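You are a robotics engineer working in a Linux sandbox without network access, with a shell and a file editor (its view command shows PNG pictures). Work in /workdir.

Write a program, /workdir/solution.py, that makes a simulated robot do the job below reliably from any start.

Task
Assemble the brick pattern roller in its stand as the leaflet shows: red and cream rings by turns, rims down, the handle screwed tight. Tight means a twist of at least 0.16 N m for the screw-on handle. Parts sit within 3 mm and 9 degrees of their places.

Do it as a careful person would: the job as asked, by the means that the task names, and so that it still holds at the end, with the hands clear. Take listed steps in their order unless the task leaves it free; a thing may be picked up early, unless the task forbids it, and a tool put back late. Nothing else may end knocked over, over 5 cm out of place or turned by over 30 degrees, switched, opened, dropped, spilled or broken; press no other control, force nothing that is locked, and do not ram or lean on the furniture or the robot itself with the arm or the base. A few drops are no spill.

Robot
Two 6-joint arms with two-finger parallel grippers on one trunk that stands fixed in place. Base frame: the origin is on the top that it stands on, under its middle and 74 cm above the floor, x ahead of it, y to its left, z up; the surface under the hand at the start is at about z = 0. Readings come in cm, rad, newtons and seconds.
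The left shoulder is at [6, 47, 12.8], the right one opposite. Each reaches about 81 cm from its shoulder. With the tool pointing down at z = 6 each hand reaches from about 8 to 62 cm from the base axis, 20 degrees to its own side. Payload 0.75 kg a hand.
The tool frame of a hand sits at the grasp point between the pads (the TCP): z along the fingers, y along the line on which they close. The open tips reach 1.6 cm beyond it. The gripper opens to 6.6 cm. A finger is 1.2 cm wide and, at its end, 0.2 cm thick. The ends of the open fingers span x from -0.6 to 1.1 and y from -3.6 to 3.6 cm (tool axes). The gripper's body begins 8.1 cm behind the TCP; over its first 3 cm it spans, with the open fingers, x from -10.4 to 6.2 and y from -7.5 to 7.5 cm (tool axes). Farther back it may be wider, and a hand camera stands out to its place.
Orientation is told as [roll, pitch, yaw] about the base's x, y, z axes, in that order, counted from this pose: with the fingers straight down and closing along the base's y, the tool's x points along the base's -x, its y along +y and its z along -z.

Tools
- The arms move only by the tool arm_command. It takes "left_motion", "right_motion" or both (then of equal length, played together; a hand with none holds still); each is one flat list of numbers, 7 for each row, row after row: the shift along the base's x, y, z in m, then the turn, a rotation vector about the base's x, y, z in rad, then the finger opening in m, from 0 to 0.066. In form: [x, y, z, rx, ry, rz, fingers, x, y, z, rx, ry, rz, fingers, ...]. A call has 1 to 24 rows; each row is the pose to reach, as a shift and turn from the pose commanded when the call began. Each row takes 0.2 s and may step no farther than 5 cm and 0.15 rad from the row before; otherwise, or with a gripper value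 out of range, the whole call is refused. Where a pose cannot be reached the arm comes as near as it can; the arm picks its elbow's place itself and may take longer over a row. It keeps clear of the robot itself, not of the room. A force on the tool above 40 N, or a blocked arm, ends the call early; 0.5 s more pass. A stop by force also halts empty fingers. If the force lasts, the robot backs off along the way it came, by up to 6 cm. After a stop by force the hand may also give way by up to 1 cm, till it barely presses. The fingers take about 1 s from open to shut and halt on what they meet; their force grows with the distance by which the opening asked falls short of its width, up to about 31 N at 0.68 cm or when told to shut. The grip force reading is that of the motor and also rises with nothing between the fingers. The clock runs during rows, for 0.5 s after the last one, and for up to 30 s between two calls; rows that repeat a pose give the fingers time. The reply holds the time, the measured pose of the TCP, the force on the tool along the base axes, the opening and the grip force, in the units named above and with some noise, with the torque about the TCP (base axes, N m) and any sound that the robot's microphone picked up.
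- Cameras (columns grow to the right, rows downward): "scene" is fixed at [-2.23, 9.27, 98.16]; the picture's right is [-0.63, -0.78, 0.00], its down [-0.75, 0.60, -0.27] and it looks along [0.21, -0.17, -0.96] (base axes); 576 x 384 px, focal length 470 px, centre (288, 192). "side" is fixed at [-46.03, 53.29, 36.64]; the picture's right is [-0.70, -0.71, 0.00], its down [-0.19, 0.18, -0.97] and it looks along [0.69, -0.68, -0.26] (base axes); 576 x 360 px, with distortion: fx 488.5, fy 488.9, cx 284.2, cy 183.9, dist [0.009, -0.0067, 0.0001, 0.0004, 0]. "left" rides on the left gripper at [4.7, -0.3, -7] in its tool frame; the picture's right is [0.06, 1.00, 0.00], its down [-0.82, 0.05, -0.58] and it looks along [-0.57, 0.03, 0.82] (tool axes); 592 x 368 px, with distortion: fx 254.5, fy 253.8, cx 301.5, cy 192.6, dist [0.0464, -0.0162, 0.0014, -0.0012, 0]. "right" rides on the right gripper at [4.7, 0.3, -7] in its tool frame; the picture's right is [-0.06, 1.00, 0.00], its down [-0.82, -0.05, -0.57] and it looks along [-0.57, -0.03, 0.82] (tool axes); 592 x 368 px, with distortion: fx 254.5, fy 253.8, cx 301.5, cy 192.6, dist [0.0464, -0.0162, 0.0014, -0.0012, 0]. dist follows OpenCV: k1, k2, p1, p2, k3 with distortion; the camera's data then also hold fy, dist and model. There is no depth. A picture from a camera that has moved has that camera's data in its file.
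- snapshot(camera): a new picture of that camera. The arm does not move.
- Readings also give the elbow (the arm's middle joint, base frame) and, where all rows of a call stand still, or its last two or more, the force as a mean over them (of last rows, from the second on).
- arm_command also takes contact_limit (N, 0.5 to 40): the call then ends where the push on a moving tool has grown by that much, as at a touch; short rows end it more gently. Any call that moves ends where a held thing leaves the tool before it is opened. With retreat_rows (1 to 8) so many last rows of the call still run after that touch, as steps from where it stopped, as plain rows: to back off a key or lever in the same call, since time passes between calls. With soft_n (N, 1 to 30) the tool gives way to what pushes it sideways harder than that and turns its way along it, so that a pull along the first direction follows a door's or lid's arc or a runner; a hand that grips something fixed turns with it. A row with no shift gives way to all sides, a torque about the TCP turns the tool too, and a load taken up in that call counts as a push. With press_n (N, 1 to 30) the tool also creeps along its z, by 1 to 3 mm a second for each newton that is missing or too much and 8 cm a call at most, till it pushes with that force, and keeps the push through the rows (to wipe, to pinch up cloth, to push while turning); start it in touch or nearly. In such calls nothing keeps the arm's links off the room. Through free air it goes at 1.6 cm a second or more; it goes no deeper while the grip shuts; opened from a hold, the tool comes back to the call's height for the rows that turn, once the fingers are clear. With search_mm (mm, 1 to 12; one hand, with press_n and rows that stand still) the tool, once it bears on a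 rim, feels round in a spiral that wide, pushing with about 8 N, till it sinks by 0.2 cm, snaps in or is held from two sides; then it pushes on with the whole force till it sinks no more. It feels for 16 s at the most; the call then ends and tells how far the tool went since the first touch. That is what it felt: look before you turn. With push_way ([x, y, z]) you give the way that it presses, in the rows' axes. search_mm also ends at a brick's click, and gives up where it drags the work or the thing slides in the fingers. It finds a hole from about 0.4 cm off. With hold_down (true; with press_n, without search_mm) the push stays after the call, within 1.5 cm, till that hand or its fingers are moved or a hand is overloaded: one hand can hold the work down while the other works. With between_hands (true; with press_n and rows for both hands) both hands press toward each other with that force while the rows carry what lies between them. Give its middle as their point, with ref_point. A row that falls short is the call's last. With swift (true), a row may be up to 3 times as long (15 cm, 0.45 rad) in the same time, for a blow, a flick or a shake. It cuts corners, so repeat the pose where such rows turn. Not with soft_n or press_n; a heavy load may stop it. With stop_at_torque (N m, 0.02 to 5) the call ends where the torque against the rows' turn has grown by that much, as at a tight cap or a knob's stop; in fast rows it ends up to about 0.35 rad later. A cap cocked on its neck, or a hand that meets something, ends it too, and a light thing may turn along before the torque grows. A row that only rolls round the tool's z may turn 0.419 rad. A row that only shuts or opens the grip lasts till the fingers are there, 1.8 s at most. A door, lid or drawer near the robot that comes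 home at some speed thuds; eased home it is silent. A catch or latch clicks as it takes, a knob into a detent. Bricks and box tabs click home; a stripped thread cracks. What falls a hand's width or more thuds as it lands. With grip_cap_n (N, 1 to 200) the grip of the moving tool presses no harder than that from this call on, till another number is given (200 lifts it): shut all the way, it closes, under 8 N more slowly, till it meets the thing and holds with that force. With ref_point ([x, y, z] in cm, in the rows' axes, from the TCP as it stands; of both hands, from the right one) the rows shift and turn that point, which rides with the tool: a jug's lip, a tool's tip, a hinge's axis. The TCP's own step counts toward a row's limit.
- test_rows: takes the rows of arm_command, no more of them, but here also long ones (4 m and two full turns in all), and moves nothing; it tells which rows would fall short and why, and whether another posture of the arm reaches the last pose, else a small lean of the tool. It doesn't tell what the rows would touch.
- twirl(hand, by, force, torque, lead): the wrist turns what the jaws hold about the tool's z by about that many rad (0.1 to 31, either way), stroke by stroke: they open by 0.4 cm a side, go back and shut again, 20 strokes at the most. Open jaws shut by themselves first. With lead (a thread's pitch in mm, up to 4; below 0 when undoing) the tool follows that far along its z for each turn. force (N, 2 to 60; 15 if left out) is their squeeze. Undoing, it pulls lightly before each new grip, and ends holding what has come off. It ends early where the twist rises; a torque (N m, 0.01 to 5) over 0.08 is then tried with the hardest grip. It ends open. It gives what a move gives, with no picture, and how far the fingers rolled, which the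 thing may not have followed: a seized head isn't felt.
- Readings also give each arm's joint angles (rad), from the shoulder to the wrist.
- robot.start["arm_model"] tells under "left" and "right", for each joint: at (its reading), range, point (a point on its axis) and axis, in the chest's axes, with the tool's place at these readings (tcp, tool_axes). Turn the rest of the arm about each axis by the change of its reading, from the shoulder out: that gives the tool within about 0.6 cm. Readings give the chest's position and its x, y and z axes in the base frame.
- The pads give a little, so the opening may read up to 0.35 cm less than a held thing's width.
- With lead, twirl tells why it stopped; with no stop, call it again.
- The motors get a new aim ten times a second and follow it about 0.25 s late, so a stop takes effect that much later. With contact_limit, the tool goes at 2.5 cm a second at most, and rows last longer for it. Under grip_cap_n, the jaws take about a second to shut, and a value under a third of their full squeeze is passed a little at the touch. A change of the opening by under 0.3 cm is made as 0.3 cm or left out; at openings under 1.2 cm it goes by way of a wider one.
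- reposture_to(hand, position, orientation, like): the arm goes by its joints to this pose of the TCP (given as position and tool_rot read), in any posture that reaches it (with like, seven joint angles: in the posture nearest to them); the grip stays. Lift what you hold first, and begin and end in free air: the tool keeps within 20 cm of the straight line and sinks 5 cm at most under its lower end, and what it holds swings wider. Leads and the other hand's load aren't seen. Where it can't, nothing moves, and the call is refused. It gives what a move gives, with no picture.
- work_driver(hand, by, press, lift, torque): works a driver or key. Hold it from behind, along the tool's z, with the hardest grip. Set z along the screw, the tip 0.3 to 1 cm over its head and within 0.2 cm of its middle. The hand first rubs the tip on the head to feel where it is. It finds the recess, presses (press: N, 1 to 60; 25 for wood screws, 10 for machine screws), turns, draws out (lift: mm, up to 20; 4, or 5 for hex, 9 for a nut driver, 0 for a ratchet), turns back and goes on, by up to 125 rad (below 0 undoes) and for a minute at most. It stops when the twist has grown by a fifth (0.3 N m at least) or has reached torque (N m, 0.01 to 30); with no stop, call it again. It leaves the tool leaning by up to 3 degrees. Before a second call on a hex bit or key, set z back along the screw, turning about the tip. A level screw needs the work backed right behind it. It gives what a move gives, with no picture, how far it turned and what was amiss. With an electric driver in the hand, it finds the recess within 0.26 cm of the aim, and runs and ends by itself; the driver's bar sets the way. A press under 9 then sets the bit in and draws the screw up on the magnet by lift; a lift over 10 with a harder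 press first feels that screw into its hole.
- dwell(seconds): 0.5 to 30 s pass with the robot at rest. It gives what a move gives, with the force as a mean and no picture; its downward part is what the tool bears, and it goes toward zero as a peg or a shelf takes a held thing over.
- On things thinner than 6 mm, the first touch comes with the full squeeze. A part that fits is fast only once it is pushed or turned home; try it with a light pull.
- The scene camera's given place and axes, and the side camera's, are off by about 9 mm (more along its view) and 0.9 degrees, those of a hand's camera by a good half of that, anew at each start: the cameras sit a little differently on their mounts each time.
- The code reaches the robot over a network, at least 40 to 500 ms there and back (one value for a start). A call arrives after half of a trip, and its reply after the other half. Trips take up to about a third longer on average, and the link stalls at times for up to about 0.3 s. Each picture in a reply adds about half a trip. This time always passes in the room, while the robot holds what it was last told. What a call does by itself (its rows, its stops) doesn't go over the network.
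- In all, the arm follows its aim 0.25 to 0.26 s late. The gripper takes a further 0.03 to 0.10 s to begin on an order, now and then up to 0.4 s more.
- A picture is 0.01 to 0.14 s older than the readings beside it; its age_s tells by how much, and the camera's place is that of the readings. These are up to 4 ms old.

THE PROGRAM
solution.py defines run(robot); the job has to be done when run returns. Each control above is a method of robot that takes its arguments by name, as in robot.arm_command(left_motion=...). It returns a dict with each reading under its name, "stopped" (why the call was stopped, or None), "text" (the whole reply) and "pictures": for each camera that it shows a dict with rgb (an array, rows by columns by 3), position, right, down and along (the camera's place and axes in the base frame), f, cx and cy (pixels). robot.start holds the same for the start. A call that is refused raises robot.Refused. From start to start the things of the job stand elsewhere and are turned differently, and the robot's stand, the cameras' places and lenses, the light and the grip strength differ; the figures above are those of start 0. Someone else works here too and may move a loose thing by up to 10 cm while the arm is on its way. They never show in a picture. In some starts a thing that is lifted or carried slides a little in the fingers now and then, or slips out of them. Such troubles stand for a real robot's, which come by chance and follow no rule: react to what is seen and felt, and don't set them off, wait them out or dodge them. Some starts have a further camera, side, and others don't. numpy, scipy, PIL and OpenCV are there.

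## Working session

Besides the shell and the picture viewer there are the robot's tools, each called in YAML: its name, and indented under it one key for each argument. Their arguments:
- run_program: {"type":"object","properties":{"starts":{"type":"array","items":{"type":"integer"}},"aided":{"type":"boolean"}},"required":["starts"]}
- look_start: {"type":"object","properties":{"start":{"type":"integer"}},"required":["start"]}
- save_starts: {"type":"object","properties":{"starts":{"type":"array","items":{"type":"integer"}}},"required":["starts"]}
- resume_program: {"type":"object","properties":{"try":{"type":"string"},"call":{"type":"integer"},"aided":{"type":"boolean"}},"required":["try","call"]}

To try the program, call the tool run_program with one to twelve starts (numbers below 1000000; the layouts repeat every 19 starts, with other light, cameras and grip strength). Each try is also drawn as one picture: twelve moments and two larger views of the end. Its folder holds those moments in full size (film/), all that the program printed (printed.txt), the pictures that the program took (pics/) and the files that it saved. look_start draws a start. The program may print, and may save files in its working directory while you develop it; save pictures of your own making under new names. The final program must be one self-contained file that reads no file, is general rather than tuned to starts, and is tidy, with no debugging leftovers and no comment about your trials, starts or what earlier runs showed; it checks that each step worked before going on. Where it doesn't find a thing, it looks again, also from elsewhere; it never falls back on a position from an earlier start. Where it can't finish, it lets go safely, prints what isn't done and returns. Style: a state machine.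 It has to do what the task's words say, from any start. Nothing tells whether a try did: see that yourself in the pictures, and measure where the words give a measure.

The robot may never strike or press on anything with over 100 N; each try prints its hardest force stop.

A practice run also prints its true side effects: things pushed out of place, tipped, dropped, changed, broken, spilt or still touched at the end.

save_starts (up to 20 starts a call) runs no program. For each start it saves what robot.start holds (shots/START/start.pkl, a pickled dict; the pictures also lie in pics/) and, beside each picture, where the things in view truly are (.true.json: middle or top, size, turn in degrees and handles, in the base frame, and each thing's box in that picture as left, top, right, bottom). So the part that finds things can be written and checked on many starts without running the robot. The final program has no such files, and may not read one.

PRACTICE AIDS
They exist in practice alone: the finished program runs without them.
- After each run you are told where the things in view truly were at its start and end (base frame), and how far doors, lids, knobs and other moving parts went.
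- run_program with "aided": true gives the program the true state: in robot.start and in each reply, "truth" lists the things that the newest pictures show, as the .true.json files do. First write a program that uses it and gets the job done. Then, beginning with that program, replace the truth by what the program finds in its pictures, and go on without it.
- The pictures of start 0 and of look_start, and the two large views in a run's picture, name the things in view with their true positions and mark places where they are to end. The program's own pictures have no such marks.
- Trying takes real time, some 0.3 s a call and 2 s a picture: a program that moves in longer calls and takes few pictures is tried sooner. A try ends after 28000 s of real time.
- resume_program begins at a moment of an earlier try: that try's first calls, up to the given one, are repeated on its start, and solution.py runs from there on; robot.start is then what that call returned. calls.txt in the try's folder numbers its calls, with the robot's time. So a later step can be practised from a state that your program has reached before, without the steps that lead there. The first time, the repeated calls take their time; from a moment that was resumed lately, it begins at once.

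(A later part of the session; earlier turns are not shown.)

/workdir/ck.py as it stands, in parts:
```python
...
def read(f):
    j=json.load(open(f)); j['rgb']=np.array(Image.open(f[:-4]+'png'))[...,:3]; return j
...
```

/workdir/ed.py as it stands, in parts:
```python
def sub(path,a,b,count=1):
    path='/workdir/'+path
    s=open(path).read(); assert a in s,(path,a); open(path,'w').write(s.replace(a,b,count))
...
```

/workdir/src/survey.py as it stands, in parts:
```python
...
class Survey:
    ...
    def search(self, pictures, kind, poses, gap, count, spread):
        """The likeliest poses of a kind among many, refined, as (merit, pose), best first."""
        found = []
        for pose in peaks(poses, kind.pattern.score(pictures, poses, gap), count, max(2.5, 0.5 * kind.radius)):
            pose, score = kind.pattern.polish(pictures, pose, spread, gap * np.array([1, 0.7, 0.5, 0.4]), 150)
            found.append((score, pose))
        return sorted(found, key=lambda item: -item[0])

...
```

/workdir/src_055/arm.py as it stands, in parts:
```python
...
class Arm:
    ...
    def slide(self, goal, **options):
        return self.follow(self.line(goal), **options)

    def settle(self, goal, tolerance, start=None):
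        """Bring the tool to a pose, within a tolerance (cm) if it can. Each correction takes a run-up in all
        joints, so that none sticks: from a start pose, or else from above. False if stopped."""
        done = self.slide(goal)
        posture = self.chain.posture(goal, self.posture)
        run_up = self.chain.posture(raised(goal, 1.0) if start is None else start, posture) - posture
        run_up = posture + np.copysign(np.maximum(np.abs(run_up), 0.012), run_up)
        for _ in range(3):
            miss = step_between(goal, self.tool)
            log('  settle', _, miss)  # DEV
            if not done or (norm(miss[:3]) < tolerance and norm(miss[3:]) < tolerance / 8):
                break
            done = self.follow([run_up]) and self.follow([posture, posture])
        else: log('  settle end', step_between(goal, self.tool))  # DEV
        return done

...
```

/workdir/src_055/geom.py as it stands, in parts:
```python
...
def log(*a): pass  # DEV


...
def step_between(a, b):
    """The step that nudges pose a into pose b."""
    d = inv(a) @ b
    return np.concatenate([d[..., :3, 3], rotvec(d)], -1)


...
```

```bash
cd /workdir; cat > t34.py <<'E'
import glob,re,numpy as np
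A=[];B=[]
for f in sorted(glob.glob('runs/0[345]*/log.txt')):
    L=[l for l in open(f).read().split('\n') if re.match(r'\d+ +(plan|look|settle 0|at grasp|fused|TROUBLE)',l)]
    for i,l in enumerate(L[:-4]):
        if ' plan ' in l and ' look ' in L[i+1] and 'settle 0' in L[i+2]:
            v=lambda l: np.array(re.search(r'\[(.*)\]',l).group(1).split(),float)
            A.append(v(L[i+2]))
            if 'settle 0' in L[i+4]:
                B.append(v(L[i+4]))
                if -1.9<B[-1][2]<-0.3: print(f[5:18],l[:40],B[-1][:3])
A=np.array(A);B=np.array(B)
print(len(A),np.sort(A[:,2])[:12],np.sort(B[:,2])[8:30])
E
python t34.py
```

```text
031_start14/l 410 plan cream ring 6.7 left lean 30 [19 [-0.073  0.099 -0.381]
036_start1019 245 plan red ring 5.0 left lean 30 [24.4 [-0.01  -0.013 -0.437]
036_start1024 426 plan cream ring 6.0 left lean 30 [20 [-0.132  0.168 -0.358]
036_start12/l 154 plan end disc 4.6 right lean 20 [ 30 [-0.066  0.226 -0.369]
040_start3003 1214 plan handle 8.6 right lean 45 [ 16. [ 0.022 -0.044 -0.327]
040_start3004 765 plan cream ring 3.6 left lean 30 [37 [ 0.244  0.085 -0.344]
040_start3005 339 plan end disc 5.9 left lean 30 [17.5 [ 0.037 -0.084 -0.305]
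040_start3005 516 plan red ring 5.6 left lean 30 [14.0 [-0.04   0.137 -0.579]
040_start3006 1179 plan cream ring 4.7 left lean 30 [3 [-0.042  0.124 -0.415]
040_start3006 1636 plan handle 1.6 right lean 0 [21.54 [-0.049  0.008 -0.445]
047_start4998 70 plan axle 10.6 right lean 100 [ 36.84 [ 0.035 -0.032 -0.373]
049_start5013 551 plan handle 4.1 left lean 5 [16.539  [ 0.063 -0.026 -0.361]
055_start6000 1173 plan cream ring 10.5 left lean 40 [ [-0.088  0.566 -1.126]
055_start6000 1434 plan cream ring 17.0 left lean 20 [ [ 0.045 -0.388 -1.536]
055_start6000 1929 plan cream ring 7.3 left lean 20 [6 [-0.137 -0.78  -1.487]
055_start6001 2677 plan axle 14.4 right lean 75 [ 42.5 [-0.078  0.025 -0.31 ]
055_start6003 233 plan axle 12.8 left lean 70 [15.499  [ 0.228  0.125 -0.54 ]
055_start6004 241 plan axle 8.7 right lean 70 [ 24.446 [-0.006  0.018 -0.434]
055_start6004 1710 plan handle 5.4 right lean 10 [16.8 [ 0.102 -0.077 -0.312]
055_start6009 242 plan axle 10.7 right lean 50 [25.388 [ 0.17   0.188 -0.536]
1182 [-3.105 -0.693 -0.529 -0.508 -0.485 -0.481 -0.478 -0.462 -0.457 -0.453
 -0.451 -0.396] [-1.536 -1.487 -1.126 -0.579 -0.54  -0.536 -0.445 -0.437 -0.434 -0.415
 -0.381 -0.373 -0.369 -0.361 -0.358 -0.344 -0.327 -0.312 -0.31  -0.305
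 -0.299 -0.297]
```

```bash
cd /workdir; cat > e.py <<'E'
from ed import *
sub('src/arm.py','''        joints, so that none sticks: from a start pose, or else from above. False if stopped."""
        done = self.slide(goal)
''','''        joints, so that none sticks: from a start pose, or else from above. Fingers that stay well short of the
        pose rest on something, and are not pushed on. False if stopped."""
        leads, done = self.leads.copy(), self.slide(goal)
        if start is not None and step_between(goal, self.tool)[2] < -0.5:
            log('  held back', step_between(goal, self.tool))  # DEV
            self.leads = leads
            return done
''')
E
python e.py; python build.py; python lint.py | head; cat stunt_drops_off.py | head -3; ls resume.txt patch.py stunt.py 2>&1
```

```text
2108 lines
outline 627 {'_eye'}
attrs never read {'found', 'raw'}
713 139
1260 185
1618 160
1717 136
1870 180
1871 152
1932 154
1946 173
# practice only: drop parts in mid-carry
START=int(_os.getcwd().split('start')[-1]); _did=set(); _rng=np.random.default_rng(START)
_drops={0,9,*[int(k) for k in _rng.choice(np.arange(1,9),3,replace=False)]}
ls: cannot access 'resume.txt': No such file or directory
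ls: cannot access 'patch.py': No such file or directory
ls: cannot access 'stunt.py': No such file or directory
```

```bash
cd /workdir; sed -e 's/_rng.choice(np.arange(1,9),3,replace=False)/_rng.choice(np.arange(1,9),1,replace=False)/' -e 's/drop parts in mid-carry/drop three parts in mid-carry/' stunt_drops_off.py > stunt.py; cat stunt.py | head -3
```

```text
# practice only: drop three parts in mid-carry
START=int(_os.getcwd().split('start')[-1]); _did=set(); _rng=np.random.default_rng(START)
_drops={0,9,*[int(k) for k in _rng.choice(np.arange(1,9),1,replace=False)]}
```

run_program:
  starts: [6010,6011,6012,6013,6014,6015,6016,6017,6018,6019,6020,6021]

```text
start 6010: the program ran to its end; ended at 1929 s after 1148 calls; force stops 0; side effects: none; picture: runs/056_start6010/film.png
truly, at the start (base frame, cm): roller stand middle [17.4, -5.5, 2.5], turned -90.0 degrees; roller axle middle [39.0, -18.1, 6.1], turned 88.0 degrees; end disc middle [33.2, -24.9, 1.1], turned 93.0 degrees; red pattern ring middle [6.2, 21.6, 1.3], turned -157.0 degrees; cream pattern ring middle [18.2, 12.5, 1.4], turned 103.0 degrees; red pattern ring middle [8.0, 12.5, 1.4], turned 171.0 degrees; cream pattern ring middle [28.0, 21.0, 1.4], turned -90.0 degrees; red pattern ring middle [18.4, 24.7, 1.4], turned 6.0 degrees; cream pattern ring middle [30.8, 12.8, 1.4], turned 60.0 degrees; end disc middle [25.5, -19.0, 1.3], turned -90.0 degrees; screw-on handle middle [11.5, -28.0, 3.6], turned -90.0 degrees; roller leaflet middle [47.7, -3.5, 13.3], turned -90.0 degrees; axle parts board middle [19.5, -23.5, 1.9], turned -90.0 degrees; ring parts board middle [19.5, 16.5, 0.4], turned -90.0 degrees; grey trial tile middle [51.0, -41.5, 0.4], turned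 -99.0 degrees
truly, at the end (base frame, cm): roller stand middle [17.4, -5.5, 2.5], turned -90.0 degrees; roller axle middle [17.4, -5.5, 9.1], turned -92.0 degrees; end disc middle [17.4, -5.6, 7.6], turned -93.0 degrees; red pattern ring middle [17.4, -5.5, 13.0], turned -95.0 degrees; cream pattern ring middle [17.4, -5.5, 14.1], turned 85.0 degrees; red pattern ring middle [17.4, -5.5, 10.8], turned 176.0 degrees; cream pattern ring middle [17.4, -5.5, 9.7], turned -93.0 degrees; red pattern ring middle [17.4, -5.6, 8.6], turned -93.0 degrees; cream pattern ring middle [17.4, -5.5, 11.9], turned -94.0 degrees; end disc middle [17.4, -5.5, 15.1], turned 84.0 degrees; screw-on handle middle [17.4, -5.5, 18.3], turned -42.0 degrees; axle parts board middle [19.5, -23.5, 1.9], turned -90.0 degrees; sealed plaster tub middle [48.5, 56.5, 6.4], turned -75.0 degrees; grey trial tile middle [51.0, -41.5, 0.4], turned -99.0 degrees; ring parts board middle [19.4, 16.5, 0.4], turned -90.0 degrees; red trial tile middle [51.0, -58.5, 0.4], turned -84.0 degrees
Setback: the axle slipped out of the fingers.
Setback: the axle is not to be seen on the work.
Setback: the axle lay awkwardly.
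Setback: the red ring is not as it was seen.
Setback: the cream ring is not as it was seen.
Setback: the end disc slipped out of the fingers.
Setback: the end disc is not to be seen on the work.
Setback: the handle slipped out of the fingers.
Setback: the handle is not to be seen on the work.
Setback: no handle is within sight and reach.
Setback: no handle is within sight and reach.
Setback: no handle is within sight and reach.
Setback: the handle lay awkwardly.
The roller is assembled, and its handle is tightened to 0.31 N m.

start 6011: the program ran to its end; ended at 1985 s after 1041 calls; force stops 0; side effects: none; picture: runs/056_start6011/film.png
truly, at the start (base frame, cm): roller stand middle [22.2, 3.0, 2.5], turned -83.0 degrees; roller axle middle [37.1, -24.8, 8.1], turned 13.0 degrees; end disc middle [16.5, -14.0, 1.3], turned -90.0 degrees; red pattern ring middle [12.8, 26.6, 1.4], turned -137.0 degrees; cream pattern ring middle [25.4, 19.1, 1.4], turned -122.0 degrees; red pattern ring middle [16.0, 17.0, 1.4], turned -90.0 degrees; cream pattern ring middle [37.9, 31.1, 1.1], turned -84.0 degrees; red pattern ring middle [23.0, 29.2, 1.4], turned -34.0 degrees; cream pattern ring middle [33.0, 17.0, 1.4], turned -90.0 degrees; end disc middle [30.5, -14.0, 1.3], turned -90.0 degrees; screw-on handle middle [16.5, -23.0, 3.6], turned -90.0 degrees; roller leaflet middle [52.1, -2.4, 13.3], turned -90.0 degrees; ring parts board middle [24.5, 21.5, 0.4], turned -90.0 degrees; axle parts board middle [24.5, -18.5, 1.9], turned -90.0 degrees; grey trial tile middle [56.0, -36.5, 0.4], turned -99.0 degrees
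truly, at the end (base frame, cm): roller stand middle [22.2, 3.0, 2.5], turned -83.0 degrees; roller axle middle [22.2, 3.0, 9.1], turned 94.0 degrees; end disc middle [22.2, 3.0, 7.7], turned -177.0 degrees; red pattern ring middle [22.2, 3.0, 10.8], turned -86.0 degrees; cream pattern ring middle [22.2, 3.0, 11.9], turned 3.0 degrees; red pattern ring middle [22.2, 3.0, 8.6], turned -85.0 degrees; cream pattern ring middle [22.2, 3.0, 9.7], turned 94.0 degrees; red pattern ring middle [22.2, 3.0, 13.0], turned 3.0 degrees; cream pattern ring middle [22.2, 3.0, 14.1], turned -88.0 degrees; end disc middle [22.2, 3.0, 15.1], turned -178.0 degrees; screw-on handle middle [22.2, 3.0, 18.3], turned -9.0 degrees; ring parts board middle [24.4, 21.5, 0.4], turned -90.0 degrees; axle parts board middle [24.5, -18.6, 1.9], turned -90.0 degrees; sealed plaster tub middle [53.5, 61.5, 6.4], turned -75.0 degrees; grey trial tile middle [56.0, -36.5, 0.4], turned -99.0 degrees; red trial tile middle [56.0, -53.5, 0.4], turned -84.0 degrees
Setback: no axle is within sight and reach.
Setback: the axle slipped out of the fingers.
Setback: the axle is not to be seen on the work.
Setback: the axle lay awkwardly.
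Setback: the axle slipped out of the fingers.
Setback: the cream ring slipped out of the fingers.
Setback: the cream ring is not to be seen on the work.
Setback: the handle slipped out of the fingers.
Setback: the handle is not to be seen on the work.
The roller is assembled, and its handle is tightened to 0.36 N m.

start 6012: the program ran to its end; ended at 1563 s after 915 calls; force stops 0; side effects: none; picture: runs/056_start6012/film.png
truly, at the start (base frame, cm): roller stand middle [21.6, -2.1, 2.5], turned -88.0 degrees; roller axle middle [49.3, -33.4, 1.3], turned -85.0 degrees; end disc middle [16.5, -19.0, 1.3], turned -90.0 degrees; red pattern ring middle [16.0, 21.0, 1.4], turned -90.0 degrees; cream pattern ring middle [24.5, 12.0, 1.4], turned -90.0 degrees; red pattern ring middle [17.5, 13.7, 1.4], turned 147.0 degrees; cream pattern ring middle [33.3, 18.7, 1.4], turned 56.0 degrees; red pattern ring middle [27.1, 26.9, 1.1], turned 164.0 degrees; cream pattern ring middle [33.0, 12.0, 1.4], turned -90.0 degrees; end disc middle [30.5, -19.0, 1.3], turned -90.0 degrees; screw-on handle middle [16.5, -28.0, 3.6], turned -90.0 degrees; ring parts board middle [24.5, 16.5, 0.4], turned -90.0 degrees; axle parts board middle [24.5, -23.5, 1.9], turned -90.0 degrees; roller leaflet middle [52.4, -0.6, 13.3], turned -91.0 degrees; grey trial tile middle [56.0, -41.5, 0.4], turned -99.0 degrees
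truly, at the end (base frame, cm): roller stand middle [21.6, -2.1, 2.5], turned -88.0 degrees; roller axle middle [21.6, -2.1, 9.1], turned -1.0 degrees; end disc middle [21.6, -2.1, 7.7], turned 180.0 degrees; red pattern ring middle [21.6, -2.1, 13.0], turned -92.0 degrees; cream pattern ring middle [21.6, -2.1, 9.7], turned -91.0 degrees; red pattern ring middle [21.6, -2.1, 8.6], turned 179.0 degrees; cream pattern ring middle [21.6, -2.1, 14.1], turned 177.0 degrees; red pattern ring middle [21.6, -2.1, 10.8], turned -1.0 degrees; cream pattern ring middle [21.6, -2.1, 11.9], turned -2.0 degrees; end disc middle [21.6, -2.1, 15.1], turned -93.0 degrees; screw-on handle middle [21.6, -2.1, 18.3], turned -43.0 degrees; axle parts board middle [24.5, -23.5, 1.9], turned -90.0 degrees; ring parts board middle [24.4, 16.6, 0.4], turned -90.0 degrees; sealed plaster tub middle [53.5, 56.5, 6.4], turned -75.0 degrees; grey trial tile middle [56.0, -41.5, 0.4], turned -99.0 degrees
Setback: the axle lay awkwardly.
Setback: the axle slipped out of the fingers.
Setback: the axle is not to be seen on the work.
Setback: the axle lay awkwardly.
Setback: the cream ring slipped out of the fingers.
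Setback: the cream ring is not to be seen on the work.
Setback: the handle slipped out of the fingers.
Setback: the handle is not to be seen on the work.
Setback: the way to the stand is blocked.
The roller is assembled, and its handle is tightened to 0.31 N m.

start 6013: the program ran to its end; ended at 2185 s after 1357 calls; force stops 1, the hardest at 40 N; side effects: none; picture: runs/056_start6013/film.png
truly, at the start (base frame, cm): roller stand middle [27.1, -4.0, 2.5], turned -94.0 degrees; roller axle middle [35.5, -27.5, 8.3], turned -90.0 degrees; end disc middle [21.5, -19.0, 1.3], turned -90.0 degrees; red pattern ring middle [24.8, 21.5, 1.4], turned 28.0 degrees; cream pattern ring middle [29.5, 12.0, 1.4], turned -90.0 degrees; red pattern ring middle [20.7, 13.5, 1.4], turned -177.0 degrees; cream pattern ring middle [41.2, 19.1, 1.4], turned 168.0 degrees; red pattern ring middle [33.9, 26.5, 1.2], turned 163.0 degrees; cream pattern ring middle [38.0, 12.0, 1.4], turned -90.0 degrees; end disc middle [35.5, -19.0, 1.3], turned -90.0 degrees; screw-on handle middle [21.5, -28.0, 3.6], turned -90.0 degrees; axle parts board middle [29.5, -23.5, 1.9], turned -90.0 degrees; ring parts board middle [29.5, 16.5, 0.4], turned -90.0 degrees; roller leaflet middle [58.3, -3.0, 13.3], turned -90.0 degrees; grey trial tile middle [61.0, -41.5, 0.4], turned -99.0 degrees
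truly, at the end (base frame, cm): roller stand middle [27.1, -4.0, 2.5], turned -94.0 degrees; roller axle middle [27.1, -4.0, 9.1], turned -96.0 degrees; end disc middle [27.1, -3.9, 7.7], turned 85.0 degrees; red pattern ring middle [27.1, -4.0, 13.0], turned 82.0 degrees; cream pattern ring middle [27.1, -4.0, 9.7], turned -96.0 degrees; red pattern ring middle [27.1, -4.0, 10.8], turned -97.0 degrees; cream pattern ring middle [27.1, -4.0, 11.9], turned -97.0 degrees; red pattern ring middle [27.1, -4.0, 8.6], turned -6.0 degrees; cream pattern ring middle [27.1, -4.0, 14.1], turned -98.0 degrees; end disc middle [27.1, -4.0, 15.1], turned 81.0 degrees; screw-on handle middle [27.1, -4.0, 18.3], turned -40.0 degrees; axle parts board middle [29.4, -23.8, 1.9], turned -89.0 degrees; ring parts board middle [29.5, 16.5, 0.4], turned -90.0 degrees; sealed plaster tub middle [58.5, 56.5, 6.4], turned -75.0 degrees
Setback: the axle slipped out of the fingers.
Setback: the axle is not to be seen on the work.
Setback: the axle lay awkwardly.
Setback: the axle did not go on.
Setback: the cream ring slipped out of the fingers.
Setback: the cream ring is not to be seen on the work.
Setback: the handle slipped out of the fingers.
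Setback: the handle is not to be seen on the work.
Setback: the fingers did not get round the handle.
Setback: no handle is within sight and reach.
Setback: the fingers missed the handle.
Setback: the handle is not as it was seen.
Setback: no handle is within sight and reach.
Setback: no handle is within sight and reach.
Setback: no handle is within sight and reach.
The roller is assembled, and its handle is tightened to 0.40 N m.

start 6014: the program ran to its end; ended at 5821 s after 2384 calls; force stops 0; side effects: none; picture: runs/056_start6014/film.png
truly, at the start (base frame, cm): roller stand middle [16.6, 0.9, 2.5], turned -98.0 degrees; roller axle middle [24.9, -23.2, 8.3], turned -92.0 degrees; end disc middle [11.1, -14.2, 1.3], turned -92.0 degrees; red pattern ring middle [6.0, 24.3, 1.2], turned 78.0 degrees; cream pattern ring middle [19.5, 17.0, 1.4], turned -90.0 degrees; red pattern ring middle [11.0, 17.0, 1.4], turned -90.0 degrees; cream pattern ring middle [27.0, 31.5, 1.2], turned -59.0 degrees; red pattern ring middle [19.5, 26.0, 1.4], turned -90.0 degrees; cream pattern ring middle [29.8, 21.3, 1.4], turned 156.0 degrees; end disc middle [25.1, -14.7, 1.3], turned -92.0 degrees; screw-on handle middle [10.8, -23.2, 3.6], turned -92.0 degrees; roller leaflet middle [47.0, -4.7, 13.3], turned -88.0 degrees; axle parts board middle [19.0, -19.0, 1.9], turned -92.0 degrees; ring parts board middle [19.5, 21.5, 0.4], turned -90.0 degrees; sealed plaster tub middle [48.5, 61.5, 6.4], turned -75.0 degrees; grey trial tile middle [51.0, -36.5, 0.4], turned -99.0 degrees
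truly, at the end (base frame, cm): roller stand middle [16.6, 0.9, 2.5], turned -98.0 degrees; roller axle middle [17.9, 0.4, 11.6], turned -8.0 degrees; end disc middle [11.1, -14.3, 1.3], turned -92.0 degrees; red pattern ring middle [6.0, 24.3, 1.2], turned 78.0 degrees; cream pattern ring middle [19.5, 17.0, 1.4], turned -90.0 degrees; red pattern ring middle [11.0, 17.0, 1.4], turned -90.0 degrees; cream pattern ring middle [27.0, 31.5, 1.2], turned -59.0 degrees; red pattern ring middle [19.5, 26.0, 1.4], turned -90.0 degrees; cream pattern ring middle [29.8, 21.3, 1.4], turned 156.0 degrees; end disc middle [25.1, -14.7, 1.3], turned -92.0 degrees; screw-on handle middle [10.8, -23.3, 3.6], turned -92.0 degrees; ring parts board middle [19.5, 21.5, 0.4], turned -90.0 degrees; axle parts board middle [18.9, -19.0, 1.9], turned -92.0 degrees; sealed plaster tub middle [48.5, 61.5, 6.4], turned -75.0 degrees; grey trial tile middle [51.0, -36.5, 0.4], turned -99.0 degrees; red trial tile middle [51.0, -53.5, 0.4], turned -84.0 degrees
Setback: the axle slipped out of the fingers.
Setback: the axle is not to be seen on the work.
Setback: the axle is not to be seen on the work.
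Setback: the axle is not to be seen on the work.
Setback: the axle is not to be seen on the work.
Setback: the axle is not to be seen on the work.
Setback: the axle is not to be seen on the work.
Setback: the axle is not to be seen on the work.
Setback: the axle is not to be seen on the work.
Setback: the axle is not to be seen on the work.
Setback: the axle is not to be seen on the work.
Setback: the axle is not to be seen on the work.
Setback: the axle is not to be seen on the work.
Setback: the axle is not to be seen on the work.
Setback: the axle is not to be seen on the work.
Setback: the axle is not to be seen on the work.
Setback: the axle is not to be seen on the work.
Stopped: the axle is not to be seen on the work. Still to be put on: axle, end disc, red ring, cream ring, red ring, cream ring, red ring, cream ring, end disc, handle. The handle is not screwed home.

start 6015: the program ran to its end; ended at 2674 s after 1523 calls; force stops 0; side effects: none; picture: runs/056_start6015/film.png
truly, at the start (base frame, cm): roller stand middle [17.5, -3.8, 2.5], turned -76.0 degrees; roller axle middle [43.1, -32.5, 1.4], turned -98.0 degrees; end disc middle [11.5, -19.0, 1.3], turned -90.0 degrees; red pattern ring middle [10.5, 18.8, 1.4], turned 4.0 degrees; cream pattern ring middle [19.8, 12.3, 1.4], turned -92.0 degrees; red pattern ring middle [11.3, 12.5, 1.4], turned -92.0 degrees; cream pattern ring middle [27.0, 24.8, 1.4], turned 122.0 degrees; red pattern ring middle [18.8, 26.9, 1.2], turned 96.0 degrees; cream pattern ring middle [29.6, 12.2, 1.4], turned 82.0 degrees; end disc middle [25.5, -19.0, 1.3], turned -90.0 degrees; screw-on handle middle [11.5, -28.0, 3.6], turned -90.0 degrees; roller leaflet middle [48.0, -2.9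, 13.3], turned -91.0 degrees; ring parts board middle [20.0, 16.8, 0.4], turned -92.0 degrees; axle parts board middle [19.5, -23.5, 1.9], turned -90.0 degrees; grey trial tile middle [51.0, -41.6, 0.4], turned -98.0 degrees
truly, at the end (base frame, cm): roller stand middle [17.5, -3.8, 2.5], turned -76.0 degrees; roller axle middle [17.5, -3.8, 9.1], turned -76.0 degrees; end disc middle [17.5, -3.7, 7.6], turned -76.0 degrees; red pattern ring middle [17.5, -3.7, 10.8], turned 13.0 degrees; cream pattern ring middle [17.5, -3.8, 14.1], turned -76.0 degrees; red pattern ring middle [17.5, -3.8, 13.0], turned -76.0 degrees; cream pattern ring middle [17.5, -3.8, 11.9], turned 104.0 degrees; red pattern ring middle [17.5, -3.8, 8.6], turned -167.0 degrees; cream pattern ring middle [17.5, -3.8, 9.7], turned 103.0 degrees; end disc middle [17.5, -3.8, 15.1], turned -77.0 degrees; screw-on handle middle [17.2, -19.5, 2.1], turned 127.0 degrees; axle parts board middle [19.5, -23.6, 1.9], turned -90.0 degrees; sealed plaster tub middle [48.5, 56.5, 6.4], turned -75.0 degrees; ring parts board middle [20.0, 16.8, 0.4], turned -92.0 degrees; grey trial tile middle [51.0, -41.6, 0.4], turned -98.0 degrees; red trial tile middle [51.0, -58.5, 0.4], turned -84.0 degrees
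Setback: the axle lay awkwardly.
Setback: the axle slipped out of the fingers.
Setback: the axle is not to be seen on the work.
Setback: the axle lay awkwardly.
Setback: the end disc slipped out of the fingers.
Setback: the end disc is not to be seen on the work.
Setback: the end disc is not as it was seen.
Setback: the handle slipped out of the fingers.
Setback: the handle is not to be seen on the work.
Setback: the fingers missed the handle.
Setback: no handle is within sight and reach.
Setback: the handle is not as it was seen.
Setback: no handle is within sight and reach.
Setback: no handle is within sight and reach.
Setback: the handle is not as it was seen.
Setback: the handle is not as it was seen.
Setback: no handle is within sight and reach.
Setback: no handle is within sight and reach.
Setback: no handle is within sight and reach.
Setback: the fingers missed the handle.
Setback: the handle is not as it was seen.
Setback: the fingers missed the handle.
Setback: the fingers missed the handle.
Setback: the handle is not as it was seen.
Stopped: the handle is not as it was seen. Still to be put on: handle. The handle is not screwed home.

start 6016: the program ran to its end; ended at 2184 s after 1206 calls; force stops 0; side effects: none; picture: runs/056_start6016/film.png
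truly, at the start (base frame, cm): roller stand middle [23.0, -9.5, 2.5], turned -80.0 degrees; roller axle middle [43.8, -29.1, 5.5], turned 177.0 degrees; end disc middle [16.5, -24.0, 1.3], turned -90.0 degrees; red pattern ring middle [16.0, 16.0, 1.4], turned -90.0 degrees; cream pattern ring middle [24.5, 7.0, 1.4], turned -90.0 degrees; red pattern ring middle [15.0, 9.1, 1.4], turned 134.0 degrees; cream pattern ring middle [32.4, 18.0, 1.4], turned -59.0 degrees; red pattern ring middle [24.5, 16.0, 1.4], turned -90.0 degrees; cream pattern ring middle [35.6, 9.1, 1.4], turned 65.0 degrees; end disc middle [30.5, -24.0, 1.3], turned -90.0 degrees; screw-on handle middle [16.5, -33.0, 3.6], turned -90.0 degrees; ring parts board middle [24.5, 11.5, 0.4], turned -90.0 degrees; roller leaflet middle [52.4, -7.9, 13.3], turned -86.0 degrees; axle parts board middle [24.5, -28.5, 1.9], turned -90.0 degrees; grey trial tile middle [56.0, -46.5, 0.4], turned -99.0 degrees
truly, at the end (base frame, cm): roller stand middle [23.0, -9.5, 2.5], turned -80.0 degrees; roller axle middle [23.0, -9.5, 9.1], turned -172.0 degrees; end disc middle [23.0, -9.5, 15.1], turned -176.0 degrees; red pattern ring middle [23.0, -9.5, 10.8], turned -84.0 degrees; cream pattern ring middle [23.0, -9.5, 14.1], turned -175.0 degrees; red pattern ring middle [23.0, -9.5, 13.0], turned -175.0 degrees; cream pattern ring middle [23.0, -9.5, 9.7], turned 7.0 degrees; red pattern ring middle [23.0, -9.5, 8.6], turned -83.0 degrees; cream pattern ring middle [23.0, -9.5, 11.9], turned 96.0 degrees; end disc middle [23.0, -9.5, 7.6], turned 8.0 degrees; screw-on handle middle [23.0, -9.5, 18.3], turned -166.0 degrees; axle parts board middle [24.6, -28.7, 1.9], turned -91.0 degrees; ring parts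 board middle [24.5, 11.5, 0.4], turned -90.0 degrees; grey trial tile middle [56.0, -46.5, 0.4], turned -99.0 degrees
Setback: the axle slipped out of the fingers.
Setback: the axle is not to be seen on the work.
Setback: the axle slipped out of the fingers.
Setback: the axle slipped out of the fingers.
Setback: the axle can't be put on as it is held.
Setback: the axle did not go on.
Setback: the axle did not go on.
Setback: the axle did not go on.
Setback: the axle did not go on.
Setback: the axle did not go on.
Setback: the cream ring slipped out of the fingers.
Setback: the cream ring is not to be seen on the work.
Setback: the handle slipped out of the fingers.
Setback: the handle is not to be seen on the work.
Setback: the handle did not take the thread.
The roller is assembled, and its handle is tightened to 0.30 N m.

start 6017: the program ran to its end; ended at 1396 s after 921 calls; force stops 0; side effects: none; picture: runs/056_start6017/film.png
truly, at the start (base frame, cm): roller stand middle [18.2, -4.8, 2.5], turned -92.0 degrees; roller axle middle [44.1, -30.4, 1.3], turned -79.0 degrees; end disc middle [11.5, -19.0, 1.3], turned -90.0 degrees; red pattern ring middle [11.0, 21.0, 1.4], turned -90.0 degrees; cream pattern ring middle [24.2, 12.4, 1.4], turned -25.0 degrees; red pattern ring middle [11.8, 14.4, 1.4], turned 22.0 degrees; cream pattern ring middle [31.1, 22.9, 1.4], turned -55.0 degrees; red pattern ring middle [22.0, 24.9, 1.4], turned -26.0 degrees; cream pattern ring middle [33.0, 12.3, 1.2], turned 74.0 degrees; end disc middle [25.5, -19.0, 1.3], turned -90.0 degrees; screw-on handle middle [11.5, -28.0, 3.6], turned -90.0 degrees; roller leaflet middle [48.5, -4.7, 13.3], turned -89.0 degrees; ring parts board middle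 [19.5, 16.5, 0.4], turned -90.0 degrees; axle parts board middle [19.5, -23.5, 1.9], turned -90.0 degrees; grey trial tile middle [51.0, -41.5, 0.4], turned -99.0 degrees
truly, at the end (base frame, cm): roller stand middle [18.2, -4.8, 2.5], turned -92.0 degrees; roller axle middle [18.2, -4.8, 9.1], turned 86.0 degrees; end disc middle [18.2, -4.8, 7.6], turned -95.0 degrees; red pattern ring middle [18.2, -4.8, 13.0], turned -7.0 degrees; cream pattern ring middle [18.2, -4.8, 14.1], turned -8.0 degrees; red pattern ring middle [18.2, -4.8, 10.8], turned 84.0 degrees; cream pattern ring middle [18.2, -4.8, 11.9], turned -97.0 degrees; red pattern ring middle [18.2, -4.8, 8.6], turned 84.0 degrees; cream pattern ring middle [18.2, -4.8, 9.7], turned -96.0 degrees; end disc middle [18.2, -4.8, 15.1], turned -98.0 degrees; screw-on handle middle [18.2, -4.8, 18.3], turned -60.0 degrees; axle parts board middle [19.5, -23.5, 1.9], turned -90.0 degrees; sealed plaster tub middle [48.5, 56.5, 6.4], turned -75.0 degrees; grey trial tile middle [51.0, -41.5, 0.4], turned -99.0 degrees; ring parts board middle [19.5, 16.5, 0.4], turned -90.0 degrees; red trial tile middle [51.0, -58.5, 0.4], turned -84.0 degrees
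Setback: the axle lay awkwardly.
Setback: the axle slipped out of the fingers.
Setback: the axle is not to be seen on the work.
Setback: the axle did not go on.
Setback: the axle did not go on.
Setback: the red ring slipped out of the fingers.
Setback: the red ring is not to be seen on the work.
Setback: the handle slipped out of the fingers.
Setback: the handle is not to be seen on the work.
The roller is assembled, and its handle is tightened to 0.34 N m.

start 6018: the program ran to its end; ended at 2157 s after 1099 calls; force stops 3, the hardest at 47 N; side effects: none; picture: runs/056_start6018/film.png
truly, at the start (base frame, cm): roller stand middle [16.1, -3.1, 2.5], turned -99.0 degrees; roller axle middle [24.9, -27.9, 8.3], turned -88.0 degrees; end disc middle [10.6, -19.8, 1.3], turned -88.0 degrees; red pattern ring middle [13.6, 20.6, 1.4], turned -77.0 degrees; cream pattern ring middle [19.8, 13.2, 1.4], turned -92.0 degrees; red pattern ring middle [11.3, 13.6, 1.4], turned -92.0 degrees; cream pattern ring middle [28.6, 21.9, 1.4], turned -92.0 degrees; red pattern ring middle [20.6, 20.0, 1.4], turned -178.0 degrees; cream pattern ring middle [32.7, 14.0, 1.4], turned 65.0 degrees; end disc middle [32.4, -23.5, 1.1], turned -83.0 degrees; screw-on handle middle [10.9, -28.8, 3.6], turned -88.0 degrees; roller leaflet middle [47.5, -4.1, 13.3], turned -89.0 degrees; axle parts board middle [18.8, -24.1, 1.9], turned -88.0 degrees; ring parts board middle [20.0, 17.7, 0.4], turned -92.0 degrees; grey trial tile middle [51.0, -41.5, 0.4], turned -99.0 degrees
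truly, at the end (base frame, cm): roller stand middle [16.1, -3.1, 2.5], turned -99.0 degrees; roller axle middle [16.0, -3.1, 9.1], turned 81.0 degrees; end disc middle [16.0, -3.1, 15.1], turned -99.0 degrees; red pattern ring middle [16.0, -3.1, 13.0], turned -9.0 degrees; cream pattern ring middle [16.0, -3.1, 14.1], turned -99.0 degrees; red pattern ring middle [16.0, -3.0, 10.8], turned -99.0 degrees; cream pattern ring middle [16.1, -3.1, 11.9], turned -99.0 degrees; red pattern ring middle [16.0, -3.0, 8.6], turned 171.0 degrees; cream pattern ring middle [16.0, -3.1, 9.7], turned 171.0 degrees; end disc middle [16.0, -3.0, 7.6], turned 80.0 degrees; screw-on handle middle [11.2, -26.0, 2.1], turned 61.0 degrees; axle parts board middle [19.0, -23.5, 1.9], turned -90.0 degrees; sealed plaster tub middle [48.5, 56.5, 6.4], turned -75.0 degrees; grey trial tile middle [51.0, -41.5, 0.4], turned -99.0 degrees; ring parts board middle [19.9, 17.7, 0.4], turned -92.0 degrees; red trial tile middle [51.0, -58.5, 0.4], turned -84.0 degrees
Setback: the cream ring slipped out of the fingers.
Setback: the cream ring is not to be seen on the work.
Setback: the handle slipped out of the fingers.
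Setback: the handle is not to be seen on the work.
Setback: no handle is within sight and reach.
Setback: no handle is within sight and reach.
Setback: the fingers missed the handle.
Setback: the fingers missed the handle.
Setback: the handle is not as it was seen.
Setback: the handle is not as it was seen.
Setback: the fingers did not get round the handle.
Setback: the fingers did not get round the handle.
Setback: no handle is within sight and reach.
Setback: no handle is within sight and reach.
Setback: the handle is not as it was seen.
Setback: the fingers did not get round the handle.
Setback: no handle is within sight and reach.
Setback: the handle is not as it was seen.
Setback: the fingers did not get round the handle.
Stopped: the fingers did not get round the handle. Still to be put on: handle. The handle is not screwed home.

start 6019: the program ran to its end; ended at 2387 s after 1246 calls; force stops 1, the hardest at 41 N; side effects: none; picture: runs/056_start6019/film.png
truly, at the start (base frame, cm): roller stand middle [15.6, -0.6, 2.5], turned -92.0 degrees; roller axle middle [38.4, -19.7, 5.8], turned -87.0 degrees; end disc middle [10.8, -14.8, 1.3], turned -88.0 degrees; red pattern ring middle [9.4, 24.2, 1.4], turned 135.0 degrees; cream pattern ring middle [22.4, 17.9, 1.4], turned -15.0 degrees; red pattern ring middle [11.0, 17.0, 1.4], turned -90.0 degrees; cream pattern ring middle [24.7, 28.8, 1.4], turned -70.0 degrees; red pattern ring middle [17.8, 27.6, 1.4], turned 100.0 degrees; cream pattern ring middle [30.8, 21.3, 1.4], turned 103.0 degrees; end disc middle [24.7, -14.3, 1.3], turned -88.0 degrees; screw-on handle middle [11.1, -23.8, 3.6], turned -88.0 degrees; roller leaflet middle [47.4, 0.3, 13.3], turned -89.0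 degrees; axle parts board middle [18.9, -19.0, 1.9], turned -88.0 degrees; ring parts board middle [19.5, 21.5, 0.4], turned -90.0 degrees; grey trial tile middle [51.0, -36.5, 0.4], turned -99.0 degrees
truly, at the end (base frame, cm): roller stand middle [15.6, -0.6, 2.5], turned -92.0 degrees; roller axle middle [15.6, -0.6, 9.1], turned -2.0 degrees; end disc middle [15.7, -0.6, 7.6], turned -92.0 degrees; red pattern ring middle [15.7, -0.6, 10.8], turned 178.0 degrees; cream pattern ring middle [15.6, -0.6, 9.7], turned -2.0 degrees; red pattern ring middle [15.7, -0.6, 8.6], turned -92.0 degrees; cream pattern ring middle [15.7, -0.6, 14.1], turned 178.0 degrees; red pattern ring middle [15.6, -0.6, 13.0], turned 88.0 degrees; cream pattern ring middle [15.6, -0.6, 11.9], turned 88.0 degrees; end disc middle [15.6, -0.6, 15.1], turned 177.0 degrees; screw-on handle middle [10.6, -8.9, 1.5], turned 94.0 degrees; ring parts board middle [19.5, 21.5, 0.4], turned -90.0 degrees; axle parts board middle [18.9, -19.0, 1.9], turned -88.0 degrees; sealed plaster tub middle [48.5, 61.5, 6.4], turned -75.0 degrees; grey trial tile middle [51.0, -36.5, 0.4], turned -99.0 degrees; red trial tile middle [51.0, -53.5, 0.4], turned -84.0 degrees
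Setback: the axle slipped out of the fingers.
Setback: the axle is not to be seen on the work.
Setback: the red ring is not as it was seen.
Setback: the cream ring slipped out of the fingers.
Setback: the cream ring is not to be seen on the work.
Setback: the handle slipped out of the fingers.
Setback: the handle is not to be seen on the work.
Setback: no handle is within sight and reach.
Setback: no handle is within sight and reach.
Setback: no handle is within sight and reach.
Setback: no handle is within sight and reach.
Setback: no handle is within sight and reach.
Setback: no handle is within sight and reach.
Setback: no handle is within sight and reach.
Setback: no handle is within sight and reach.
Setback: no handle is within sight and reach.
Setback: no handle is within sight and reach.
Setback: no handle is within sight and reach.
Setback: no handle is within sight and reach.
Setback: no handle is within sight and reach.
Setback: no handle is within sight and reach.
Setback: no handle is within sight and reach.
Stopped: no handle is within sight and reach. Still to be put on: handle. The handle is not screwed home.

start 6020: the program ran to its end; ended at 1448 s after 888 calls; force stops 0; side effects: none; picture: runs/056_start6020/film.png
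truly, at the start (base frame, cm): roller stand middle [15.6, 2.0, 2.5], turned -83.0 degrees; roller axle middle [32.9, -38.9, 1.3], turned 2.0 degrees; end disc middle [11.5, -14.0, 1.3], turned -90.0 degrees; red pattern ring middle [11.0, 26.0, 1.4], turned -90.0 degrees; cream pattern ring middle [21.2, 16.9, 1.4], turned 8.0 degrees; red pattern ring middle [9.4, 19.1, 1.4], turned -141.0 degrees; cream pattern ring middle [29.6, 26.5, 1.4], turned 24.0 degrees; red pattern ring middle [18.8, 28.5, 1.4], turned 17.0 degrees; cream pattern ring middle [31.4, 18.5, 1.4], turned 166.0 degrees; end disc middle [25.5, -14.0, 1.3], turned -90.0 degrees; screw-on handle middle [11.5, -23.0, 3.6], turned -90.0 degrees; roller leaflet middle [46.5, 6.8, 13.3], turned -93.0 degrees; axle parts board middle [19.5, -18.5, 1.9], turned -90.0 degrees; ring parts board middle [19.5, 21.5, 0.4], turned -90.0 degrees; grey trial tile middle [51.0, -36.5, 0.4], turned -99.0 degrees
truly, at the end (base frame, cm): roller stand middle [15.6, 2.0, 2.5], turned -83.0 degrees; roller axle middle [15.6, 2.0, 9.1], turned -85.0 degrees; end disc middle [15.6, 2.0, 15.1], turned -89.0 degrees; red pattern ring middle [15.6, 2.0, 13.0], turned 93.0 degrees; cream pattern ring middle [15.6, 2.0, 11.9], turned 91.0 degrees; red pattern ring middle [15.6, 2.0, 10.8], turned -177.0 degrees; cream pattern ring middle [15.6, 2.0, 9.7], turned 4.0 degrees; red pattern ring middle [15.6, 2.0, 8.6], turned 4.0 degrees; cream pattern ring middle [15.6, 2.0, 14.1], turned 92.0 degrees; end disc middle [15.6, 2.0, 7.6], turned 7.0 degrees; screw-on handle middle [15.6, 2.0, 18.3], turned -34.0 degrees; ring parts board middle [19.6, 21.1, 0.4], turned -89.0 degrees; axle parts board middle [19.5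, -18.9, 1.9], turned -91.0 degrees; sealed plaster tub middle [48.5, 61.5, 6.4], turned -75.0 degrees; grey trial tile middle [51.0, -36.5, 0.4], turned -99.0 degrees; red trial tile middle [51.0, -53.5, 0.4], turned -84.0 degrees
Setback: the axle slipped out of the fingers.
Setback: the axle is not to be seen on the work.
Setback: the red ring slipped out of the fingers.
Setback: the red ring is not to be seen on the work.
Setback: the red ring lay rim up.
Setback: the handle slipped out of the fingers.
Setback: the handle is not to be seen on the work.
The roller is assembled, and its handle is tightened to 0.34 N m.

start 6021: the program ran to its end; ended at 1778 s after 882 calls; force stops 0; side effects: none; picture: runs/056_start6021/film.png
truly, at the start (base frame, cm): roller stand middle [17.4, -4.2, 2.5], turned -95.0 degrees; roller axle middle [38.6, -19.4, 6.1], turned -2.0 degrees; end disc middle [11.5, -19.0, 1.3], turned -90.0 degrees; red pattern ring middle [5.8, 22.2, 1.2], turned 100.0 degrees; cream pattern ring middle [20.9, 16.0, 1.4], turned 114.0 degrees; red pattern ring middle [10.8, 13.9, 1.4], turned 39.0 degrees; cream pattern ring middle [27.6, 25.4, 1.4], turned 99.0 degrees; red pattern ring middle [20.2, 27.1, 1.1], turned 60.0 degrees; cream pattern ring middle [28.0, 12.0, 1.4], turned -90.0 degrees; end disc middle [25.5, -19.0, 1.3], turned -90.0 degrees; screw-on handle middle [11.5, -28.0, 3.6], turned -90.0 degrees; roller leaflet middle [47.7, -9.3, 13.3], turned -91.0 degrees; ring parts board middle [19.5, 16.5, 0.4], turned -90.0 degrees; axle parts board middle [19.5, -23.5, 1.9], turned -90.0 degrees; grey trial tile middle [51.0, -41.5, 0.4], turned -99.0 degrees
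truly, at the end (base frame, cm): roller stand middle [17.4, -4.2, 2.5], turned -95.0 degrees; roller axle middle [17.4, -4.2, 9.1], turned 173.0 degrees; end disc middle [17.4, -4.2, 7.6], turned -98.0 degrees; red pattern ring middle [17.4, -4.2, 13.0], turned 170.0 degrees; cream pattern ring middle [17.4, -4.2, 11.9], turned 170.0 degrees; red pattern ring middle [17.4, -4.2, 10.8], turned 81.0 degrees; cream pattern ring middle [17.4, -4.2, 9.7], turned -99.0 degrees; red pattern ring middle [17.4, -4.2, 8.6], turned 171.0 degrees; cream pattern ring middle [17.4, -4.2, 14.1], turned -11.0 degrees; end disc middle [17.4, -4.2, 15.1], turned -102.0 degrees; screw-on handle middle [17.4, -4.2, 18.3], turned 27.0 degrees; axle parts board middle [19.5, -23.5, 1.9], turned -90.0 degrees; sealed plaster tub middle [48.5, 56.5, 6.4], turned -75.0 degrees; grey trial tile middle [51.0, -41.5, 0.4], turned -99.0 degrees; ring parts board middle [19.5, 16.5, 0.4], turned -90.0 degrees; red trial tile middle [51.0, -58.5, 0.4], turned -84.0 degrees
Setback: the axle slipped out of the fingers.
Setback: the axle is not to be seen on the work.
Setback: the cream ring slipped out of the fingers.
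Setback: the cream ring is not to be seen on the work.
Setback: the handle slipped out of the fingers.
Setback: the handle is not to be seen on the work.
The roller is assembled, and its handle is tightened to 0.34 N m.
```

```bash
cd /workdir; mv stunt.py stunt_drops3_off.py; for r in 6015 6018; do echo == $r; grep -E "TROUBLE|plan |  part .*handle|STUNT|look handle|gripped|held back|force on the" runs/056_start$r/log.txt | awk '/STUNT drop handle/{f=1} f' | sed 's/  */ /g' | cut -c1-150 | head -48; done
```

```text
== 6015
952 STUNT drop handle [ 15.399 -15.96 14.438]
964 TROUBLE the handle slipped out of the fingers -> check
974 TROUBLE the handle is not to be seen on the work -> look_round
1053 part * handle 0.93 0.62 [ 51.5 -36. 0.2] 7
1053 plan handle 4.9 right lean 15 [ 51.476 -36.009 0.159] [ 0.369 0.317 1.607 -0.242 1.106 -2.457]
1070 look handle 1.16 0.68 [-0.757 0.044 -0.361 0.039 0.056 0.109]
1072 look handle 1.16 0.65 [-0.002 -0.096 0.798 -0.003 0.028 0.006]
1074 gripped 0.0
1078 TROUBLE the fingers missed the handle -> look_round
1149 part handle 0.79 0.50 [ 49.1 -37.1 0.1] 5
1149 part handle 0.73 0.51 [41.3 7. 0.1] 6
1203 part * handle 1.11 0.69 [42.2 7.9 0. ] 1
1203 part handle 0.76 0.51 [ 53.6 -45.6 1.5] 89
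1203 TROUBLE no handle is within sight and reach -> look_round
1279 part * handle 0.87 0.61 [ 51.4 -36.1 0.3] 13
1279 part handle 0.78 0.63 [41.6 7.9 0.1] 5
1279 part handle 0.76 0.66 [ 47. -46.1 2.6] 98
1279 plan handle 4.6 right lean 20 [ 51.421 -36.13 0.309] [ 0.21 0.281 1.641 0.107 1.048 -1.219]
1295 look handle 0.69 0.38 [ 0.027 -0.926 0.677 0.068 0.058 -0.213]
1296 TROUBLE the handle is not as it was seen -> look_round
1358 part * handle 1.20 0.71 [42.1 8.1 0.1] 4
1358 TROUBLE no handle is within sight and reach -> look_round
1440 part * handle 0.94 0.62 [41.4 7.5 0.2] 8
1440 part handle 0.84 0.60 [ 46.9 -41.4 3.2] 112
1440 part handle 0.78 0.67 [ 54.4 -40. 1.3] 84
1440 TROUBLE no handle is within sight and reach -> look_round
1517 part * handle 0.85 0.64 [ 49.6 -35.1 0.2] 7
1517 part handle 0.84 0.52 [ 46.1 -39.6 2.8] 104
1517 plan handle 3.6 right lean 15 [ 49.639 -35.079 0.172] [0.24 0.112 1.924 0.046 0.747 0.154]
1531 look handle 0.95 0.49 [-0.344 0.128 -1.322 0.114 0.144 -0.118]
1533 look handle 0.87 0.46 [-0.032 -0.09 -0.231 0.083 0.016 0.032]
1534 TROUBLE the handle is not as it was seen -> look_round
1599 part handle 0.76 0.47 [ 49.1 -34.9 0.9] 5
1599 part handle 0.76 0.62 [ 52.6 -42.5 2.5] 103
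1711 part * handle 0.81 0.57 [ 48.1 -57.6 2.1] 100
1711 part handle 0.72 0.52 [ 47.6 -53.3 0.9] 13
1711 plan handle 9.8 right lean 50 [ 48.143 -57.634 2.099] [ 0.32 0.388 1.904 -0.972 1.199 2.423]
1730 look handle 1.00 0.52 [ 1.381 0.019 -0.402 -0.013 0.003 0.23 ]
1737 look handle 0.83 0.48 [ 0.29 -0.959 -0.101 0.007 -0.141 -0.333]
1738 TROUBLE the handle is not as it was seen -> look_round
1806 part handle 0.73 0.50 [ 48.7 -35.1 0.6] 27
1908 part handle 0.71 0.41 [ 48.6 -37. 0.2] 9
1908 TROUBLE no handle is within sight and reach -> look_round
1980 part handle 0.80 0.53 [ 48.1 -35. 0.8] 8
2100 part handle 0.73 0.57 [ 53.6 -45.7 2. ] 100
2100 TROUBLE no handle is within sight and reach -> look_round
2168 part * handle 1.23 0.73 [42.2 7.9 0.3] 4
2168 part handle 1.02 0.55 [ 49.2 -35.1 0.3] 5
== 6018
800 STUNT drop handle [ 12.936 -22.699 11.703]
815 TROUBLE the handle slipped out of the fingers -> check
826 TROUBLE the handle is not to be seen on the work -> look_round
911 part * handle 1.06 0.66 [ 12. -24.7 2.3] 93
911 part handle 0.96 0.60 [40.6 5.2 0.1] 6
911 TROUBLE no handle is within sight and reach -> look_round
992 part * handle 1.10 0.69 [ 11.9 -24.6 2.2] 92
992 TROUBLE no handle is within sight and reach -> look_round
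1071 part * handle 0.96 0.67 [ 48.8 -36.3 0.7] 10
1071 part handle 0.94 0.77 [ 48.1 -37.2 1.8] 89
1071 part handle 0.89 0.69 [ 45.6 -41.7 3.2] 111
1071 part handle 0.85 0.56 [ 24.8 -29. 1. ] 10
1071 plan handle 4.7 right lean 20 [ 48.796 -36.335 0.69 ] [ 0.327 0.335 1.541 -0.186 1.295 1.959]
1087 look handle 1.00 0.58 [-0.146 0.858 0.961 -0.051 0.031 -0.163]
1089 look handle 0.91 0.53 [ 0.193 0.438 -0.269 0.027 0.066 0.002]
1093 gripped 0.0
1096 TROUBLE the fingers missed the handle -> look_round
1176 part handle 0.73 0.67 [ 48.7 -36.3 0.2] 10
1254 part * handle 0.96 0.52 [ 46.4 -53.6 0.2] 7
1254 part handle 0.84 0.49 [ 46.9 -56.5 0.1] 4
1254 part handle 0.74 0.50 [ 23.3 -28.1 1. ] 7
1254 plan handle 4.5 right lean 15 [ 46.361 -53.65 0.156] [-0.134 0.008 2.048 -0.042 0.762 -0.223]
1266 look handle 1.19 0.65 [-0.429 -0.17 0.428 0.044 -0.043 -0.026]
1268 look handle 1.15 0.61 [-0.007 0.056 0.263 0.024 -0.031 -0.007]
1272 gripped 0.0
1276 TROUBLE the fingers missed the handle -> look_round
1350 part * handle 0.92 0.75 [ 46.1 -40.3 3.4] 113
1350 part handle 0.91 0.64 [ 49.7 -35.8 0.9] 8
1350 plan handle 14.4 right lean 100 [ 46.06 -40.277 3.404] [ 0.401 0.323 1.645 -0.307 1.234 2.487]
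1364 look handle 0.78 0.41 [-1.445 -0.45 -0.056 -0.125 -0.083 -0.039]
1366 TROUBLE the handle is not as it was seen -> look_round
1447 part * handle 0.83 0.57 [ 12. -24.7 2.3] 93
1447 part handle 0.75 0.68 [ 24.2 -27.5 1.1] 11
1447 part handle 0.70 0.61 [ 47.2 -38.9 2.8] 108
1447 plan handle 12.3 right lean 80 [ 11.96 -24.705 2.292] [ 1.078 -0.666 2.657 0.244 0.942 -0.124]
1461 look handle 1.36 0.74 [ 0.004 -0.049 -0.148 -0.001 0.011 -0.346]
1462 TROUBLE the handle is not as it was seen -> choose
1462 plan handle 9.7 right lean 100 [ 11.987 -24.552 2.285] [ 1.14 -0.305 2.395 0.167 1.167 -0.044]
1464 look handle 1.36 0.77 [-0.035 -0.011 -0.053 0.015 0.052 -0.055]
1466 look handle 1.40 0.75 [-0.021 -0.007 -0.082 -0.008 0.019 0.011]
1473 TEXT arm_command stopped in row 2 (right hand): the force on the tool passed its limit at 42 N (the readings are from after the stop); the comman
1474 TROUBLE the fingers did not get round the handle -> choose
1474 plan handle 20.0 right lean 100 [ 12.042 -24.434 2.355] [ 1.09 -0.364 2.453 0.216 1.11 -0.112]
1475 look handle 1.43 0.79 [ 0.021 0.03 0.078 0.003 -0.005 -0.006]
1478 look handle 1.42 0.75 [ 0.031 -0.011 -0.108 -0. 0.003 0.004]
1484 TEXT arm_command stopped in row 2 (right hand): the force on the tool passed its limit at 47 N (the readings are from after the stop); the comman
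1486 TROUBLE the fingers did not get round the handle -> choose
1486 TROUBLE no handle is within sight and reach -> look_round
```

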